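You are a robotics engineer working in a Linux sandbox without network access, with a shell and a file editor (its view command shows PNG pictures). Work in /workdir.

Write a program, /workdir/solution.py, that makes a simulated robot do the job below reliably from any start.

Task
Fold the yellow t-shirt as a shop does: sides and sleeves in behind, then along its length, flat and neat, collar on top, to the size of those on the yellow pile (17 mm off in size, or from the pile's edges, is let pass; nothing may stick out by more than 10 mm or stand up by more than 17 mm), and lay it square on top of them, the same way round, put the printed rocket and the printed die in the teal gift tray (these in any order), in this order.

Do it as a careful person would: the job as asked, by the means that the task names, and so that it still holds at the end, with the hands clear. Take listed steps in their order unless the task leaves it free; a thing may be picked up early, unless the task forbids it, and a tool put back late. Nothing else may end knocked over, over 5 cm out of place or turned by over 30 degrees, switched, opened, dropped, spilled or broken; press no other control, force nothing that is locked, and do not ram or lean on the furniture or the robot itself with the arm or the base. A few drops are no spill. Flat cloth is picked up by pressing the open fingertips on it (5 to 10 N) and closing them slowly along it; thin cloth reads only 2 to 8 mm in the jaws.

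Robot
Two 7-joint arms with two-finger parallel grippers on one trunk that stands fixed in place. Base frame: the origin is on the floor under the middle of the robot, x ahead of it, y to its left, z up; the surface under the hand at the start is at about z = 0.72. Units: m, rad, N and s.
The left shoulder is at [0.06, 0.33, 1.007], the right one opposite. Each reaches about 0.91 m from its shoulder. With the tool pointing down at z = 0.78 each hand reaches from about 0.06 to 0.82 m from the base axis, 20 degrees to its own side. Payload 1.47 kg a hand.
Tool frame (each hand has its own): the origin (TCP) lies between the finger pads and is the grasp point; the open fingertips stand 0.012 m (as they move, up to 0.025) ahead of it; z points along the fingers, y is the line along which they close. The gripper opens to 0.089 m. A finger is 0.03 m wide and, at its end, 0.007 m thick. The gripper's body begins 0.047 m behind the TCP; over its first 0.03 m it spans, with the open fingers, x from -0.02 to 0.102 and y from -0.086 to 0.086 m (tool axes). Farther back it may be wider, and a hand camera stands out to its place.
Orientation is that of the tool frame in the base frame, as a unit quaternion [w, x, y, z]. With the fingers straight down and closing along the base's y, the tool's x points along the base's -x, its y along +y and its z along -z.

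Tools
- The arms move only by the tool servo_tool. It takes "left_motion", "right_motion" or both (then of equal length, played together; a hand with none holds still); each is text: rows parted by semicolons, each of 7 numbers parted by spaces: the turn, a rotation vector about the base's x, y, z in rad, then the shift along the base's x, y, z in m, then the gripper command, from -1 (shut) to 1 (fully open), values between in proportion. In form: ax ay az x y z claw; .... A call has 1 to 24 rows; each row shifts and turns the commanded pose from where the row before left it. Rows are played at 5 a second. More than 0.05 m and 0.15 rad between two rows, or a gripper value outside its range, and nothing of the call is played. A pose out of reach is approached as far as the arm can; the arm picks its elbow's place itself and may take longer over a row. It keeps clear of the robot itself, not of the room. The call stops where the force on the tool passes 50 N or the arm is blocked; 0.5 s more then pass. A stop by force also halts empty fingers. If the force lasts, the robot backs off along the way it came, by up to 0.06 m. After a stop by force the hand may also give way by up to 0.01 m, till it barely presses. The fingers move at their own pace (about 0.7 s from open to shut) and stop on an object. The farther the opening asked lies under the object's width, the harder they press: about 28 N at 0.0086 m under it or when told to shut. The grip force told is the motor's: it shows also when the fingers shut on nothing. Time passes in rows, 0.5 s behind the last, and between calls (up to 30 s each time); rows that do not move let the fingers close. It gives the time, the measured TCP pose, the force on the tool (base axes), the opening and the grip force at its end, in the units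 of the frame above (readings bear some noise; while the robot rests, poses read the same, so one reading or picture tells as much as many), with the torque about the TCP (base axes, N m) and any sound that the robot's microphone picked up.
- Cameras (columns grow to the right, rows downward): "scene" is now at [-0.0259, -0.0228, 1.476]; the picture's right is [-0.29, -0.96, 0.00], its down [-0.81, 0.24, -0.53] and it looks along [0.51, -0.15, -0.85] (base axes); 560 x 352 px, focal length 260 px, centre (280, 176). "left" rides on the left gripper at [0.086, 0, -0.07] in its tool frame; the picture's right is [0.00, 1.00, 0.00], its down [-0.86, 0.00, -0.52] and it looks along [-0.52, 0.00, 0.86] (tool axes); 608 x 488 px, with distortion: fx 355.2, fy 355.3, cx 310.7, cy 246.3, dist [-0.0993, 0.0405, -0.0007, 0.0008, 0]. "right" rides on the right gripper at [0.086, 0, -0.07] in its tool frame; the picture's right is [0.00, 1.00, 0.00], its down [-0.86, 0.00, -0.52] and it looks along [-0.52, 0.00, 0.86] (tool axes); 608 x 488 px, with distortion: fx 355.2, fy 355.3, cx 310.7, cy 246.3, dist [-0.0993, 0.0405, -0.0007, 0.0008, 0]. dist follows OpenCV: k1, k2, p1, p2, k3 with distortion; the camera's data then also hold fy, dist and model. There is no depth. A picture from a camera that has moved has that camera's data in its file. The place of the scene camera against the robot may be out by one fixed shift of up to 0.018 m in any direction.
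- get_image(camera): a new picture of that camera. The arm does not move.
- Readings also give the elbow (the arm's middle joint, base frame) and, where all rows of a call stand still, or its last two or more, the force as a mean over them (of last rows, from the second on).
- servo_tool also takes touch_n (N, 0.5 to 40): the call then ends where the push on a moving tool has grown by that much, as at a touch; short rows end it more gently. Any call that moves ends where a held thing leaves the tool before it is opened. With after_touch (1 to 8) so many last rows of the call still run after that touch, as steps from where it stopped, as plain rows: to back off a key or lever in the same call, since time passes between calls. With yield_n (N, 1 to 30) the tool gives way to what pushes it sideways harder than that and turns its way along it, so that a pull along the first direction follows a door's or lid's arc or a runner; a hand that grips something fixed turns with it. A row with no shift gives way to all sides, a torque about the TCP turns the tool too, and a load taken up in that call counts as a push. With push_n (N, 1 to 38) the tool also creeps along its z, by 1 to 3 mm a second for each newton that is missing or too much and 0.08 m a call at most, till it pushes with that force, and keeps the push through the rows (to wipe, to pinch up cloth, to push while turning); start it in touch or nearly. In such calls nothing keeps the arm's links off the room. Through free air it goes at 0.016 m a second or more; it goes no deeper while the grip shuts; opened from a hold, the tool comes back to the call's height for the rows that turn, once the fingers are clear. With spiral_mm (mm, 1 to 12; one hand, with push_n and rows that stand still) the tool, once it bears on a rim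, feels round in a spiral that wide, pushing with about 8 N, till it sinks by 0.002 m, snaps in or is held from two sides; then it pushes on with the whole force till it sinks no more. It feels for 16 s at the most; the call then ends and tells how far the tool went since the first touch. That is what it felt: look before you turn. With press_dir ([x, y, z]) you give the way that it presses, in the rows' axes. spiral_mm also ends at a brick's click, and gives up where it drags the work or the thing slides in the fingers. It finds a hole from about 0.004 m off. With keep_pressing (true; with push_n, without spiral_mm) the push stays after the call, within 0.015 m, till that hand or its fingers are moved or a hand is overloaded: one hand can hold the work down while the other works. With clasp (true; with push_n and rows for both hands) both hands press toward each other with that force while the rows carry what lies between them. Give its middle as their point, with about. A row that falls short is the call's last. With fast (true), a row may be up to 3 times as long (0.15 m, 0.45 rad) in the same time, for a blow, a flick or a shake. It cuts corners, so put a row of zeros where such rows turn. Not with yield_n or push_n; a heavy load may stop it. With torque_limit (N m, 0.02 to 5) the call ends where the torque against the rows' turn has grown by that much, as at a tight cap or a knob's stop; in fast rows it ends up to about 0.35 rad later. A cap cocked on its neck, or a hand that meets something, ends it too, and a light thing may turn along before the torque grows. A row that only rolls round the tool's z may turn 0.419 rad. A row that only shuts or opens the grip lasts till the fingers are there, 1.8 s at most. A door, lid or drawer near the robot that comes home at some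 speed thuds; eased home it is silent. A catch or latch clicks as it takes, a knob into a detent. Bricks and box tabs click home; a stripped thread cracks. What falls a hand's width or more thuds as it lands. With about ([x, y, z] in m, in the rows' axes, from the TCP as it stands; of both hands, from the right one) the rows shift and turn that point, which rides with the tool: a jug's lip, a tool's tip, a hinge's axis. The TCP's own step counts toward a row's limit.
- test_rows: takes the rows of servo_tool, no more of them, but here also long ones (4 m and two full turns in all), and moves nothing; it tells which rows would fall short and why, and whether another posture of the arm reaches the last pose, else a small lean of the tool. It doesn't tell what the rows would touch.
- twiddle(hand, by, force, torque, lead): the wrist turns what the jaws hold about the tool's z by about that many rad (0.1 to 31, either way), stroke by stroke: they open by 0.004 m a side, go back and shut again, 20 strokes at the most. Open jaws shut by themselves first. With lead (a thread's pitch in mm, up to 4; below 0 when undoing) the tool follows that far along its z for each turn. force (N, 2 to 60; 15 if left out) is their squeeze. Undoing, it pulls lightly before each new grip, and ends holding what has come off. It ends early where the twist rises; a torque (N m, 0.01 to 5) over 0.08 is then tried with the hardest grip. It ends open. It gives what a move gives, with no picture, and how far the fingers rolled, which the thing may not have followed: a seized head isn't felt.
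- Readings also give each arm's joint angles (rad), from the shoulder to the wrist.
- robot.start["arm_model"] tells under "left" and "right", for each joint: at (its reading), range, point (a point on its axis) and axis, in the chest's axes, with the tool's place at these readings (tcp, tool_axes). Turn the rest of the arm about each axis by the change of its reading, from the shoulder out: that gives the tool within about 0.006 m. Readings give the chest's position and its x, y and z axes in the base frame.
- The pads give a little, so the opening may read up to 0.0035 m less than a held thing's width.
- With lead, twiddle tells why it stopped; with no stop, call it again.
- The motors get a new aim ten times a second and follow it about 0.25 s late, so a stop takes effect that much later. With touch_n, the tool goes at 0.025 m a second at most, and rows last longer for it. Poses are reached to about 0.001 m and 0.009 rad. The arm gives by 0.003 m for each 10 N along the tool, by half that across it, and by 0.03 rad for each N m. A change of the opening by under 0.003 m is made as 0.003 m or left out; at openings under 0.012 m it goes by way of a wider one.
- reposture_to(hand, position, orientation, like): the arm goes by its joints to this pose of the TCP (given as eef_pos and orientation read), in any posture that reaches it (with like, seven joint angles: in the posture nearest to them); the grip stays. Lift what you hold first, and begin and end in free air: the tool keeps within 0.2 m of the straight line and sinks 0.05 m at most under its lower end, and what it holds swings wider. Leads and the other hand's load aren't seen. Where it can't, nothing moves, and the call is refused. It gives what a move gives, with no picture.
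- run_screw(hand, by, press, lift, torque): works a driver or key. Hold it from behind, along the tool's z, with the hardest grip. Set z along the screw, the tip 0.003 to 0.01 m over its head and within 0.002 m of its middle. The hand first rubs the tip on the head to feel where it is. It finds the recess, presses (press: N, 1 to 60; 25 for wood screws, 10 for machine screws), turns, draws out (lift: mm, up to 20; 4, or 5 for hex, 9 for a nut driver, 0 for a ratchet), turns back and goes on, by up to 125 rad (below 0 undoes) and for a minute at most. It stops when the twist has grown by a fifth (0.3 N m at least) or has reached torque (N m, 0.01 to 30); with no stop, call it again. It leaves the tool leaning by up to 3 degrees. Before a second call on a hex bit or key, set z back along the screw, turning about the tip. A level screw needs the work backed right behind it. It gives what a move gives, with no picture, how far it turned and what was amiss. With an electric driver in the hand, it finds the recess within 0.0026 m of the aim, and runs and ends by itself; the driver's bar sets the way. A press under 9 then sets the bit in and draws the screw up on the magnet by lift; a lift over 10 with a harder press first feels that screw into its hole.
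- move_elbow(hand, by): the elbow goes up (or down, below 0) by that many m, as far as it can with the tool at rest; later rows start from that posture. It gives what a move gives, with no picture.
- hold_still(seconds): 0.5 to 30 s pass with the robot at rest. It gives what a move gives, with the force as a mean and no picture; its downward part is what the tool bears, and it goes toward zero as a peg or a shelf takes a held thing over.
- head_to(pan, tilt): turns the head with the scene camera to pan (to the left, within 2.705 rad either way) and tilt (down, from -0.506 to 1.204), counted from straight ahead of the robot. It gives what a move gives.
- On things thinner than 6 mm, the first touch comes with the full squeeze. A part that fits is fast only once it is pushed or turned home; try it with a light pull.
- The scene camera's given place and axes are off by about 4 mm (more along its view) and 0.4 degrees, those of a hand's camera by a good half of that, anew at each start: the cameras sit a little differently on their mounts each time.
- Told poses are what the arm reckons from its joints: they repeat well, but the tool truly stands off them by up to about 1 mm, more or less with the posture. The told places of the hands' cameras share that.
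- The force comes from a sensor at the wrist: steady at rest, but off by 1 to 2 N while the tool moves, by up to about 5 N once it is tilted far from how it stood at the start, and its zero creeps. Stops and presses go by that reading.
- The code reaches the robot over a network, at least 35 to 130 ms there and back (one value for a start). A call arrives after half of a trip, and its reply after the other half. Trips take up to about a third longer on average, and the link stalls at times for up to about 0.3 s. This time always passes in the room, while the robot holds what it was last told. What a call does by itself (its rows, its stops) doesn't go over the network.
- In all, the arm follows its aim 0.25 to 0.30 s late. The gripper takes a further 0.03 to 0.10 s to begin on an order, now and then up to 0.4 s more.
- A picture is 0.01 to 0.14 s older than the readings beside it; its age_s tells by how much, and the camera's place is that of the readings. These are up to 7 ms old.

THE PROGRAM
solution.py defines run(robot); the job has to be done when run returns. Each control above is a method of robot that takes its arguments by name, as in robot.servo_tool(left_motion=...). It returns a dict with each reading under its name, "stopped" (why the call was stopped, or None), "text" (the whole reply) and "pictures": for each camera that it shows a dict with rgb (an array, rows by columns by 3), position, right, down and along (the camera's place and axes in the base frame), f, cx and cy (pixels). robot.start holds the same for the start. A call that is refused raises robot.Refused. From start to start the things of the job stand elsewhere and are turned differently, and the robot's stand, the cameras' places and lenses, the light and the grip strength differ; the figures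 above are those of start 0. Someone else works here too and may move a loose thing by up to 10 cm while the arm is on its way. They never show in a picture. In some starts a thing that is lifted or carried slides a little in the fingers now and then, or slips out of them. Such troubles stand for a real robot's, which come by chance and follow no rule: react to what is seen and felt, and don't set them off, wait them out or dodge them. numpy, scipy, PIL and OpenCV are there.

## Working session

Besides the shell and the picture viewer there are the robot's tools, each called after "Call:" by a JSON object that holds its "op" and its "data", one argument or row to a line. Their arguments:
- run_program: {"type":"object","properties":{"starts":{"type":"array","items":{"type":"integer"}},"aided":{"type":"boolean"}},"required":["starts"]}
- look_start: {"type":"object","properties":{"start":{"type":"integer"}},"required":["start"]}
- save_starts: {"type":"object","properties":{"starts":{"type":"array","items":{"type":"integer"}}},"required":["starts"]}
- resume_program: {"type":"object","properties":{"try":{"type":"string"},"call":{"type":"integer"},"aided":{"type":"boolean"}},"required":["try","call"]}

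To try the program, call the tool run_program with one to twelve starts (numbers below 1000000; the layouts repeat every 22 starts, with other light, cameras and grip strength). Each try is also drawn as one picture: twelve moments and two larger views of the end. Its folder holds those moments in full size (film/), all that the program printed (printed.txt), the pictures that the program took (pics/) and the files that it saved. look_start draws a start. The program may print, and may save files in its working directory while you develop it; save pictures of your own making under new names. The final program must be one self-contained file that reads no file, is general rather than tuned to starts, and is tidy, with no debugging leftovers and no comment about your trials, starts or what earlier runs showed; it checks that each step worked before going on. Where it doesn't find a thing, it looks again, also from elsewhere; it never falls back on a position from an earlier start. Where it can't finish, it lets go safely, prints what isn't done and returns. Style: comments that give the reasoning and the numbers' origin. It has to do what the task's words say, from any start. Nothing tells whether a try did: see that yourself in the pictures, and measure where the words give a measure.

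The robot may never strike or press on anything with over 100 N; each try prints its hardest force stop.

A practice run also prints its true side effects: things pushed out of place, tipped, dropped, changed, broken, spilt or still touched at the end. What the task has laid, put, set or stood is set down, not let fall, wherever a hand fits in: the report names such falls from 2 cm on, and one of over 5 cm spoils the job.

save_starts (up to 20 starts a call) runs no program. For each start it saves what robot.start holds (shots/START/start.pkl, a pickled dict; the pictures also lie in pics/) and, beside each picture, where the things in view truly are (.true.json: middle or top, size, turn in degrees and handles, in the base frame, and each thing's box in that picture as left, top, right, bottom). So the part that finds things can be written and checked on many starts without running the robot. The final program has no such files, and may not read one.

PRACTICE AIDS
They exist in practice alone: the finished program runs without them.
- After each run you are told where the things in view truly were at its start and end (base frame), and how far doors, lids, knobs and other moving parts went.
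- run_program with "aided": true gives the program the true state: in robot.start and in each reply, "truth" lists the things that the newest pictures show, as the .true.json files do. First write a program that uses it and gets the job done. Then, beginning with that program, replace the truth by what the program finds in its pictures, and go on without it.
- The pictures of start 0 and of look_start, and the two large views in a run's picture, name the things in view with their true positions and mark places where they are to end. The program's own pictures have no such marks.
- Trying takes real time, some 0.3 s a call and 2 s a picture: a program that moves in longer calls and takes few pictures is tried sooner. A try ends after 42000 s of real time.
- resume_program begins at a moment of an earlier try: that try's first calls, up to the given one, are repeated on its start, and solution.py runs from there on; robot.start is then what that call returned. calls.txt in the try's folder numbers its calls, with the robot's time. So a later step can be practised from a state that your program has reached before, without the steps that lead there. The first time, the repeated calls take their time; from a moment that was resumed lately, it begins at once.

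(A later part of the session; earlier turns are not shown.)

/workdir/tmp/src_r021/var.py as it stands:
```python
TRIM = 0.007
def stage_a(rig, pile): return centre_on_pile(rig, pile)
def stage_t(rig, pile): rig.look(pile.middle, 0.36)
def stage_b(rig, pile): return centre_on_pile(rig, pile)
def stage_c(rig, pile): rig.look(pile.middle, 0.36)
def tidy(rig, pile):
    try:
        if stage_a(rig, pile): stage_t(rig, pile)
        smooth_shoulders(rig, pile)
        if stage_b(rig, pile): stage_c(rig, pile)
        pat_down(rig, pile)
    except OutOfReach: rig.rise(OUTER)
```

```bash
cd /workdir; ls; ls runs | tail -15; wc -l src/*.py; cat mk.sh
```

```text
__pycache__
lib0.py
lib1.py
mk.sh
pics
runs
shots
solution.py
src
start0
tmp
vis1.py
021_start236
021_start240
022_start225
023_start221
023_start231
023_start232
023_start233
023_start234
023_start237
023_start239
023_start241
023_start246
023_start247
023_start249
023_start251
  299 src/a_rig.py
  242 src/b_vision.py
  977 src/c_steps.py
   40 src/dry.py
   31 src/dry2.py
   46 src/exp.py
   67 src/harness.py
    0 src/var.py
 1702 total
#!/bin/bash
cd /workdir
if [ "$1" = final ]; then cat src/a_rig.py src/b_vision.py src/c_steps.py > solution.py
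else cat src/a_rig.py src/b_vision.py src/c_steps.py src/harness.py src/var.py ${1:+src/$1.py} > solution.py; fi
python3 -m py_compile solution.py; python3 tmp/lint.py solution.py | grep UNDEF
```

```bash
cd /workdir; cat src/a_rig.py
```

```text
"""Fold the yellow t-shirt, lay it on the yellow pile, put the rocket and the die in the tray.

Limp cloth stays flat only while two hands keep an edge of it taut, so every fold is two-handed:
  1. The shirt lies face up. Both hands lift it by one side's fold line and lay it down on its
     face, across the robot's front: that turns it over and makes the first side fold at once.
  2. The other side and its sleeve are turned over the back.
  3. The inner end is turned over onto the outer end.
  4. Only one arm reaches the pile. That arm tows the folded shirt round till its open end faces
     the robot, and pushes the pile up beside it. Both hands lay the shirt on the pile, it is patted
     flat, and the pile is pushed back to where it stood.
  5. The rocket and the die are set in the tray.

All places are given as if the pile stood on the robot's right; Rig mirrors them when it doesn't.
The OUTER hand is the one on the pile's side. Heights count from the table top. Units: m, rad, N.
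"""
import itertools

import cv2
import numpy as np
from scipy.spatial.transform import Rotation

PI = np.pi
INNER, OUTER = 'inner', 'outer'
HANDS = (INNER, OUTER)

# From the robot's description.
TABLE_Z = 0.72
OPEN = 0.089
SHOULDER = {INNER: np.array([0.06, 0.33]), OUTER: np.array([0.06, -0.33])}
SHOULDER_HEIGHT = 1.007 - TABLE_Z
TIP_NARROW, TIP_WIDE = 0.024, 0.012     # fingertips ahead of the TCP, jaws narrow and wide open
FINGER_WIDTH, FINGER_END = 0.03, 0.007
CAMERA_ON_TOOL = (0.086, 0.0, -0.07)
TOOL_DOWN = Rotation.from_quat([0, 1, 0, 0])
# From arm_model: the wrist lies 0.271 behind the fingertips and 0.076 aside, and upper arm and
# forearm add up to 0.648. The arm is kept a little short of stretched, and not tightly folded.
WRIST_BEHIND, WRIST_ASIDE = 0.271, 0.076
WRIST_FARTHEST, WRIST_NEAREST = 0.633, 0.21


class Trouble(Exception):
    """A step didn't work."""


class OutOfReach(Trouble):
    """An arm fell short of a pose."""


class Missed(Trouble):
    """A step didn't work, but the hands are empty and it can be tried again."""


def vec(*values):
    return np.array(values, float)


def unit(angle):
    return vec(np.cos(angle), np.sin(angle))


def azimuth(v):
    return float(np.arctan2(v[1], v[0]))


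def wrap(angle):
    return (angle + PI) % (2 * PI) - PI


def left_of(v):
    return vec(-v[1], v[0])


def norm(v):
    return float(np.linalg.norm(v))


# ------------------------------------------------------------------------------------ poses
# A pose is [x, y, height, yaw, lean x, lean y, gap] of the fingertips. At yaw 0 the hand's camera
# is on the robot's side; the lean is the angle by which the fingers point off the vertical.

def pose(xy, height, yaw, lean=(0, 0), gap=0.0):
    return vec(xy[0], xy[1], height, yaw, lean[0], lean[1], gap)


def shifted(q, by=(0, 0), up=0.0, height=None, turn=0.0, lean=None, gap=None):
    return pose(q[:2] + by, q[2] + up if height is None else height, q[3] + turn,
                q[4:6] if lean is None else lean, q[6] if gap is None else gap)


def rotation_of(q):
    return Rotation.from_rotvec([q[5], -q[4], 0]) * Rotation.from_rotvec([0, 0, q[3]]) * TOOL_DOWN


def tcp_of(q):
    return vec(q[0], q[1], q[2] + TABLE_Z) - TIP_NARROW * rotation_of(q).apply([0, 0, 1])


def drawn_back(gap):
    """By how much the fingertips stand short of TIP_NARROW: they swing on links as the jaws open."""
    return (TIP_NARROW - TIP_WIDE) * (max(0.0, gap - 0.025) / (OPEN - 0.025)) ** 2


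def yaw_for(hand, xy, camera_azimuth):
    """The yaw that puts the camera that way, on the branch that the last joint can reach.

    That joint is at its stop when the camera is under the forearm. The forearm comes in a little
    from the outside (0.45 rad), as the elbow stands out.
    """
    middle = azimuth(xy - SHOULDER[hand]) + (PI - 0.45) * (1 if hand == INNER else -1)
    return middle + wrap(camera_azimuth - PI - middle)


def wrist_distance(hand, q):
    tool = rotation_of(q).apply([0, 0, 1])
    arm = vec(*(q[:2] - SHOULDER[hand]), q[2] - SHOULDER_HEIGHT) - WRIST_BEHIND * tool
    aside = vec(arm[0], arm[1], 0)
    aside -= tool * (aside @ tool)
    return norm(arm - WRIST_ASIDE * aside / norm(aside))


def within_reach(hand, q, way=None):
    """The pose, leaning just enough (along `way`, else from the shoulder) for the arm to get there."""
    outward = unit(azimuth(q[:2] - SHOULDER[hand]))
    way = outward if way is None else way * np.sign(way @ outward)
    for _ in range(42):
        distance = wrist_distance(hand, q)
        if WRIST_NEAREST <= distance <= WRIST_FARTHEST:
            break
        q = shifted(q, lean=q[4:6] + way * (0.02 if distance > WRIST_FARTHEST else -0.02))
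    return q


def camera_pose(hand, xy, height, heading=0.0, tilt=0.35):
    """The pose that holds the camera over xy. Tilted 0.35, the part of its picture that is clear
    of the fingers lies evenly about the vertical."""
    q = pose(xy, 0, yaw_for(hand, xy, heading), tilt * unit(heading), OPEN)
    q[:3] = vec(xy[0], xy[1], height) - rotation_of(q).apply(CAMERA_ON_TOOL - vec(0, 0, TIP_NARROW))
    return q


class Rig:
    """The robot, seen in the mirrored frame and moved by poses."""

    def __init__(self, robot):
        self.robot, self.reading = robot, robot.start
        self.aim = {}
        self.set_mirror(1)

    def set_mirror(self, mirror):
        self.mirror = vec(1, mirror, 1)
        self.side = dict(zip(HANDS, ('left', 'right')[::mirror]))
        for hand in HANDS:
            self.aim[hand] = self.measured(hand, min(OPEN, self.read(hand, 'opening')))

    def read(self, hand, name):
        return self.reading[f'{self.side[hand]}_{name}']

    def measured(self, hand, gap=0.0):
        w, *axis = self.read(hand, 'orientation')
        rotation = Rotation.from_quat([*(vec(*axis) * self.mirror * self.mirror[1]), w])
        tool = rotation.apply([0, 0, 1])
        tips = vec(*self.read(hand, 'eef_pos')) * self.mirror + TIP_NARROW * tool
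        lean = unit(azimuth(tool)) * np.arctan2(norm(tool[:2]), -tool[2])
        yaw = (Rotation.from_rotvec([-lean[1], lean[0], 0]) * rotation * TOOL_DOWN.inv()).as_rotvec()[2]
        # The last joint tells how many whole turns belong to the yaw.
        rolled = (self.read(hand, 'joint angles')[6] + PI) * (1 if hand == INNER else -1)
        about = azimuth(tips[:2] - SHOULDER[hand]) + rolled
        return pose(tips, tips[2] - TABLE_Z, about + wrap(yaw - about), lean, gap)

    def aim_at_measured(self, *hands):
        for hand in hands:
            self.aim[hand] = self.measured(hand, self.aim[hand][6])
            # A pressing hand is held above its aim: by arm and pads, 0.5 mm for each newton.
            self.aim[hand][2] -= 0.0005 * max(0.0, self.read(hand, 'contact_force')[2])

    def holds(self, hand, least=0.001):
        """Empty jaws shut to nothing; the thinnest pinch of cloth reads 2 mm."""
        return self.read(hand, 'opening') > least

    def _rows(self, paths):
        rows = {}
        for hand, path in paths.items():
            lines = []
            for a, b in zip([self.aim[hand]] + path, path):
                turn = (rotation_of(b) * rotation_of(a).inv()).as_rotvec() * self.mirror * self.mirror[1]
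                shift = (tcp_of(b) - tcp_of(a)) * self.mirror
                lines.append(' '.join(f'{v:.5f}' for v in (*turn, *shift, 2 * b[6] / OPEN - 1)))
            rows[f'{self.side[hand]}_motion'] = '; '.join(lines)
        return rows

    def _fill_in(self, paths, step, rows):
        """Cuts the way to each next pose into rows short enough for servo_tool (0.05 m, 0.15 rad)."""
        filled = {hand: [] for hand in paths}
        at = {hand: self.aim[hand] for hand in paths}
        for poses in zip(*paths.values()):
            count = rows
            for hand, q in zip(paths, poses):
                count = max(count, norm(tcp_of(q) - tcp_of(at[hand])) / step, norm((q - at[hand])[3:6]) / 0.13)
            count = int(np.ceil(count - 1e-6))
            for hand, q in zip(paths, poses):
                filled[hand] += [at[hand] + (q - at[hand]) * i / count for i in range(1, count + 1)]
                at[hand] = q
        return filled

    def move(self, paths, step=0.045, rows=1, **options):
        """Takes each hand through its pose or list of poses. With touch_n, tells whether it touched."""
        paths = {hand: path if isinstance(path, list) else [path] for hand, path in paths.items()}
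        left, setbacks = self._fill_in(paths, step, rows), 0
        while any(left.values()):
            part = {hand: path[:24] for hand, path in left.items()}
            self.reading = self.robot.servo_tool(**self._rows(part), **options)
            self.aim.update({hand: path[-1] for hand, path in part.items()})
            stopped = self.reading['stopped'] or ''
            size = 2 if 'push_n' in options else 3      # a pushing hand finds its own height
            off = max(norm((self.measured(hand) - self.aim[hand])[:size]) for hand in part)
            if stopped or off > 0.008 or 'push_n' in options:
                self.aim_at_measured(*part)
            if 'as much as was asked' in stopped:
                return True
            if stopped and 'left the tool' not in stopped:
                raise Trouble(stopped)
            if not stopped and (off <= 0.008 or ('push_n' in options and off <= 0.02)):
                left = {hand: path[24:] for hand, path in left.items()}
                if 'push_n' in options:
                    left = {hand: [shifted(q, height=self.aim[hand][2]) for q in path]
                            for hand, path in left.items()}
                continue
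            # The call ended early: go on from the row after the one where the hands are.
            setbacks += 1
            if setbacks > 4:
                raise OutOfReach('an arm cannot get where it is needed')
            gaps = sum(np.linalg.norm((np.array(path) - self.aim[hand])[:, :6] * [1, 1, 1, .2, .2, .2], axis=1)
                       for hand, path in part.items())
            onward = int(np.argmin(gaps)) + setbacks
            left = self._fill_in({hand: path[min(onward, len(path) - 1):] for hand, path in left.items()}, step, 1)
        return False

    def picture(self, hand):
        shot = dict(self.robot.get_image(camera=self.side[hand])['pictures'][self.side[hand]])
        for name in ('position', 'right', 'down', 'along'):
            shot[name] = vec(*shot[name]) * self.mirror
        return shot

    def rise(self, *hands, to=0.13):
        low = {hand: within_reach(hand, shifted(self.aim[hand], height=to))
               for hand in hands if self.aim[hand][2] < to - 0.01}
        if low:
            self.move(low)

    def untwist(self, hand, limit=1.0):
        """Left to itself, the shoulder winds its first and third joints against each other till one
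        is at its stop, or swings the elbow far out. Where it is wound by more than the limit, the
        elbow is put back in line with the hand."""
        joints, q = vec(*self.read(hand, 'joint angles')), self.measured(hand)
        sign = -1 if hand == INNER else 1
        ahead = azimuth(q[:2] - SHOULDER[hand])
        twist = joints[0] - sign * ahead
        if abs(twist) > limit or abs(np.sin(twist) * joints[1]) > 0.7:
            like = [sign * ahead, joints[1] * np.cos(twist), 0, joints[3], 0, joints[5], sign * (ahead - q[3]) - PI]
            self.rise(hand, to=0.2)
            try:
                self.reading = self.robot.reposture_to(
                    hand=self.side[hand], position=list(self.read(hand, 'eef_pos')),
                    orientation=list(self.read(hand, 'orientation')), like=[float(angle) for angle in like])
            except self.robot.Refused:
                pass
            self.aim_at_measured(hand)

    def travel(self, goals, tries=2):
        """Goes to the goals over everything on the table; the tallest thing there is 0.08 high."""
        self.rise(*goals)
        paths = {}
        for hand, goal in goals.items():
            goal = shifted(goal, height=max(goal[2], 0.13))
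            paths[hand] = [within_reach(hand, self.aim[hand] + (goal - self.aim[hand]) * part)
                           for part in (0.5, 1.0)]
        try:
            self.move(paths)
        except OutOfReach:
            if tries == 1:
                raise
            for hand in goals:
                self.untwist(hand)
            self.travel(goals, tries - 1)
        self.aim_at_measured(*goals)

    def parked(self, hand):
        xy = SHOULDER[hand] + vec(0.40, 0.0)
        return pose(xy, 0.22, yaw_for(hand, xy, 0.0), gap=self.aim[hand][6])

    def look(self, xy, height, hand=OUTER, heading=0.0, tilt=0.35):
        """A picture from above xy, with the other hand out of the way."""
        other = INNER if hand == OUTER else OUTER
        self.travel({hand: camera_pose(hand, xy, height, heading, tilt), other: self.parked(other)})
        shot = self.picture(hand)
        self.untwist(other, 0.3)        # wound farther, its forearm would be in the way of two-handed work
        self.untwist(hand)
        return shot
```

```bash
cd /workdir; cat src/b_vision.py
```

```text
# ----------------------------------------------------------------------------------- seeing

def camera_matrix(shot):
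    return np.array([[shot['f'], 0, shot['cx']], [0, shot.get('fy', shot['f']), shot['cy']], [0, 0, 1]], float)


def to_table(shot, pixels, height):
    """Where the rays of these pixels meet the level plane at that height."""
    rays = cv2.undistortPoints(np.asarray(pixels, float).reshape(-1, 1, 2), camera_matrix(shot),
                               vec(*shot['dist']))[:, 0]
    rays = rays[:, :1] * shot['right'] + rays[:, 1:] * shot['down'] + shot['along']
    drop = TABLE_Z + height - shot['position'][2]
    return shot['position'][:2] + rays[:, :2] * drop / np.minimum(rays[:, 2:], -1e-3)


def to_pixels(shot, xy, height):
    """The pixels of points at that height; those far outside the lens's field land at -1."""
    offset = np.concatenate([xy, np.full_like(xy[..., :1], TABLE_Z + height)], -1) - shot['position']
    depth = np.maximum(offset @ shot['along'], 1e-3)
    x, y = offset @ shot['right'] / depth, offset @ shot['down'] / depth
    k1, k2, p1, p2, k3 = shot['dist']
    r2 = np.minimum(x * x + y * y, 2.0)
    radial = 1 + k1 * r2 + k2 * r2 ** 2 + k3 * r2 ** 3
    x, y = (x * radial + 2 * p1 * x * y + p2 * (r2 + 2 * x * x),
            y * radial + p1 * (r2 + 2 * y * y) + 2 * p2 * x * y)
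    matrix = camera_matrix(shot)
    pixels = np.stack([matrix[0, 0] * x + matrix[0, 2], matrix[1, 1] * y + matrix[1, 2]], -1)
    return np.where(r2[..., None] < 2.0, pixels, -1).astype(np.float32)


def colours(shot):
    """Masks by colour. The grey table gives the white balance; ratios make them blind to shade."""
    if 'colours' not in shot:
        rgb = cv2.GaussianBlur(shot['rgb'].astype(np.float32), (0, 0), 0.8) + 3
        greyish = (rgb.min(2) > 0.65 * rgb.max(2)) & (rgb.min(2) > 45)
        if greyish.mean() > 0.03:
            grey = np.median(rgb[greyish], axis=0)
            rgb *= grey.mean() / grey
        r, g, b = np.moveaxis(rgb, 2, 0)
        # The shirts have blue/green near 0.27 and wood near 0.5. Halfway to grey, 0.6, is where
        # a blurred edge truly lies, so the wider test counts next to the narrow one.
        warm = (g > 0.6 * r) & (g < 1.05 * r) & (r > 35)
        sure = cv2.morphologyEx((warm & (b < 0.42 * g)).astype(np.uint8), cv2.MORPH_OPEN, np.ones((3, 3)))
        masks = {'yellow': warm & (b < 0.6 * g) & (cv2.dilate(sure, np.ones((7, 7))) > 0),
                 'print': (b > 0.95 * r) & (b > 1.08 * g),
                 'rocket': (r > 1.9 * g) & (r > 1.9 * b) & (r > 25),
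                 'die': (b > 1.28 * r) & (b > 1.2 * g) & (b > 25),
                 'tray': (g > 1.3 * r) & (b > 1.2 * r) & (b < 1.2 * g) & (g > 20),
                 'grey': rgb.min(2) > 0.75 * rgb.max(2)}
        shot['colours'] = {name: mask.astype(np.uint8) for name, mask in masks.items()}
    return shot['colours']


def contours_of(mask, least=20):
    found = cv2.findContours(mask, cv2.RETR_EXTERNAL, cv2.CHAIN_APPROX_NONE)[0]
    return [contour[:, 0] for contour in found if len(contour) >= least]


def clear_of_fingers(shot):
    """The part of a hand camera's picture in which the wide open fingers never stand."""
    rows, columns = shot['rgb'].shape[:2]
    finger = vec((.20, .59), (.32, .59), (.35, .74), (.27, 1), (0, 1), (0, .87), (.11, .79))
    fingers = [(corners * (columns, rows)).astype(np.int32) for corners in (finger, (1.02, 0) + finger * (-1, 1))]
    return cv2.fillPoly(np.ones((rows, columns), np.uint8), fingers, 0)


def area_of(outline):
    return cv2.contourArea(outline.astype(np.float32))


def depth_inside(outline, xy):
    """How far the point lies inside the outline; below 0 outside."""
    return cv2.pointPolygonTest(outline.astype(np.float32), (float(xy[0]), float(xy[1])), True)


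def yellow_outline(shot, near, height, within=0.08):
    """The outline, on the table, of the yellow thing at that place."""
    outlines = [to_table(shot, contour, height) for contour in contours_of(colours(shot)['yellow'], 150)]
    best = max(outlines, key=lambda outline: depth_inside(outline, near), default=None)
    if best is None or depth_inside(best, near) < -within:
        raise Trouble('no yellow cloth is seen where it should lie')
    return best


def yellow_area(shot, middle, way, length, width):
    """How much of this patch of the table shows yellow."""
    steps = np.linspace(-0.5, 0.5, 61)
    points = middle + steps[:, None, None] * way * length + steps[None, :, None] * left_of(way) * width
    yellow = colours(shot)['yellow'].astype(np.float32)
    return length * width * float(cv2.remap(yellow, to_pixels(shot, points, 0.002), None, cv2.INTER_LINEAR).mean())


def lies_there(shot, colour, outline, height, around):
    """Whether, within 0.1 of that place, a thing still fills its outline and no more. Left out are
    the lower part of the picture, where the fingers are, and 12 mm on either side of the outline."""
    steps = np.linspace(-0.1, 0.1, 21)
    points = around + np.stack(np.meshgrid(steps, steps), -1).reshape(-1, 2)
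    rows, columns = shot['rgb'].shape[:2]
    wrong = []
    for point, (column, row) in zip(points, to_pixels(shot, points, height).astype(int)):
        depth = depth_inside(outline, point)
        if abs(depth) > 0.012 and 0 < column < columns and 0 < row < 0.55 * rows:
            wrong.append(colours(shot)['grey' if depth > 0 else colour][row, column] > 0)
    return sum(wrong) <= 0.12 * len(wrong)


def yellow_map(shots, height, cell=0.002):
    """The outlines of all that is yellow within the arms' reach, put together from several pictures."""
    corner = vec(0.12, -0.9)
    grid = np.stack(np.meshgrid(np.arange(corner[0], 1.02, cell), np.arange(corner[1], 0.9, cell)), -1)
    votes = np.zeros(grid.shape[:2], np.float32)
    for shot in shots:
        pixels = to_pixels(shot, grid, height)
        seen = cv2.remap(clear_of_fingers(shot), pixels, None, cv2.INTER_NEAREST)
        yellow = cv2.remap(colours(shot)['yellow'].astype(np.float32), pixels, None, cv2.INTER_LINEAR)
        # The steeper a view, the less the height of a thing shifts its outline.
        slant = np.linalg.norm(grid - shot['position'][:2], axis=-1)
        votes += seen * (yellow - 0.5) * np.exp(-(slant / 0.2) ** 2)
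    mask = cv2.morphologyEx((votes > 0).astype(np.uint8), cv2.MORPH_OPEN, np.ones((3, 3)))
    return [corner + contour * cell for contour in contours_of(mask, 100)]


def near_edge(shots, limit):
    """The x of the table's near edge: the farthest step in brightness, short of `limit`, that runs
    all across. The table's own shading changes by under 3 % in 8 mm; its edge by 25 % or more."""
    x, y = np.arange(0.14, limit, 0.002), np.arange(-0.35, 0.351, 0.01)
    edges = []
    for slant in (-0.03, 0, 0.03):
        grid = np.stack(np.broadcast_arrays(x[None] + slant * y[:, None], y[:, None]), -1)
        lanes = []
        for shot in shots:
            pixels = to_pixels(shot, grid, 0)
            seen = cv2.remap(clear_of_fingers(shot), pixels, None, cv2.INTER_NEAREST) > 0
            light = np.log(cv2.remap(shot['rgb'].astype(np.float32), pixels, None, cv2.INTER_LINEAR) + 8)
            lanes.append(np.where(seen[:, 4:] & seen[:, :-4], abs(light[:, 4:] - light[:, :-4]).mean(2), np.nan))
        lanes = np.ma.masked_invalid(np.concatenate(lanes))
        edges += list(x[2:-2][(lanes.count(0) > 25) & (np.ma.median(lanes, 0).filled(0) > 0.15)])
    return float(max(edges, default=limit))


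def span(outline, way, at, half=0.005):
    """How far the outline goes back and forth along `way`, in the lane `at` to the left of it."""
    lane = outline[abs(outline @ left_of(way) - at) <= half] @ way
    if len(lane) < 2:
        raise Trouble('the cloth has not the shape that it should have')
    return float(lane.min()), float(lane.max())


def box_of(outline, way):
    """The least rectangle round the outline: middle, the axis nearest `way`, length, width."""
    angle = np.radians(cv2.minAreaRect((outline * 1000).astype(np.float32))[2])
    axis = max((unit(angle + i * PI / 2) for i in range(4)), key=lambda axis: axis @ way)
    s, t = outline @ axis, outline @ left_of(axis)
    middle = axis * (s.min() + s.max()) / 2 + left_of(axis) * (t.min() + t.max()) / 2
    return middle, axis, float(np.ptp(s)), float(np.ptp(t))


def shift_onto(points, outline, guess):
    """The shift that lays the points on the outline, and how far off they stay on average."""
    for _ in range(30):
        gaps = outline[None] - (points + guess)[:, None]
        nearest = gaps[np.arange(len(points)), np.linalg.norm(gaps, axis=2).argmin(1)]
        guess = guess + 1.5 * nearest.mean(0)
    return guess, float(np.linalg.norm(nearest, axis=1).mean())


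def rectangle(middle, axis, length, width):
    corners = [middle + axis * length * i / 2 + left_of(axis) * width * j / 2
               for i, j in ((1, 1), (-1, 1), (-1, -1), (1, -1), (1, 1))]
    return np.concatenate([np.linspace(a, b, 20, endpoint=False) for a, b in zip(corners, corners[1:])])


class FlatShirt:
    """The spread shirt. `axis` is its middle line, away from the robot, at `middle` to the left."""

    def __init__(self, outline):
        def lopsidedness(angle):
            axis = unit(angle)
            s, t = outline @ axis, outline @ left_of(axis)
            mirrored = np.stack([s, 2 * centre @ left_of(axis) - t], 1)[::4]
            gaps = np.linalg.norm(mirrored[:, None] - np.stack([s, t], 1)[None], axis=2)
            return float(gaps.min(1).mean())

        moments = cv2.moments((outline * 1000).astype(np.float32))
        centre = vec(moments['m10'], moments['m01']) / moments['m00'] / 1000
        angle = min(np.radians(np.arange(-45, 46, 3)), key=lopsidedness)
        angle = min(angle + np.radians(np.arange(-2, 2.1, 0.25)), key=lopsidedness)
        self.outline, self.centre = outline, centre
        self.axis = unit(angle)
        self.inward = left_of(self.axis)
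        self.middle = centre @ self.inward
        # The sleeves, where the shirt is widest, are nearer to the collar than to the hem.
        sleeve = outline[np.argmax(abs(outline @ self.inward - self.middle))]
        self.collar_far = bool((sleeve - centre) @ self.axis > 0)


class Pile:
    """A folded shirt or a pile of them from above; `collar` points from its fold to its collar."""

    def __init__(self, middle, collar, length=0.0, width=0.0, mark=None):
        self.middle, self.collar, self.length, self.width, self.mark = middle, collar, length, width, mark


def print_of(shot, outline, height):
    """The middle of the print on a folded shirt, or None."""
    inside = np.zeros_like(colours(shot)['print'])
    cv2.fillPoly(inside, [np.round(to_pixels(shot, outline, height)).astype(np.int32)], 1)
    rows, columns = np.nonzero(cv2.erode(inside, np.ones((9, 9))) & colours(shot)['print'])
    return to_table(shot, np.stack([columns, rows], 1), height + 0.005).mean(0) if len(rows) >= 100 else None


# Height, and least and greatest area as seen from above, with room for slanting views.
THINGS = {'rocket': (0.062, 0.0003, 0.004), 'die': (0.028, 0.0004, 0.003), 'tray': (0.03, 0.008, 0.035)}


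def sightings(shot, name):
    """The outlines of what has that thing's colour and size and stands on the table or in the tray."""
    height, least, greatest = THINGS[name]
    masks = colours(shot)
    mask = cv2.morphologyEx(masks[name], cv2.MORPH_CLOSE, np.ones((3, 3)))
    clear = cv2.erode(clear_of_fingers(shot), np.ones((5, 5)), borderValue=0)
    found = []
    for contour in contours_of(mask):
        hull = cv2.fillPoly(np.zeros_like(mask), [cv2.convexHull(contour)], 1)
        rim = contours_of(hull, 1)[0]
        ring = cv2.dilate(hull, np.ones((15, 15))) > cv2.dilate(hull, np.ones((7, 7)))
        # Glare can leave only the die's edges blue; like the tray, it is as large as its hull.
        outline = to_table(shot, contour if name == 'rocket' else rim, height / 2)
        x, y = outline.mean(0)
        if (least < area_of(to_table(shot, rim, height / 2)) < greatest and 0.15 < x < 1.0 and abs(y) < 0.7
                and clear[rim[:, 1], rim[:, 0]].mean() > 0.8 and (masks['grey'] | masks['tray'])[ring].mean() > 0.55):
            found.append(outline)
    return found


def best_sighting(shots, name):
    """The thing as seen from most nearly above it, or None."""
    seen = [(norm(outline.mean(0) - shot['position'][:2]), outline)
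            for shot in shots for outline in sightings(shot, name)]
    return min(seen, key=lambda pair: pair[0])[1] if seen else None
```

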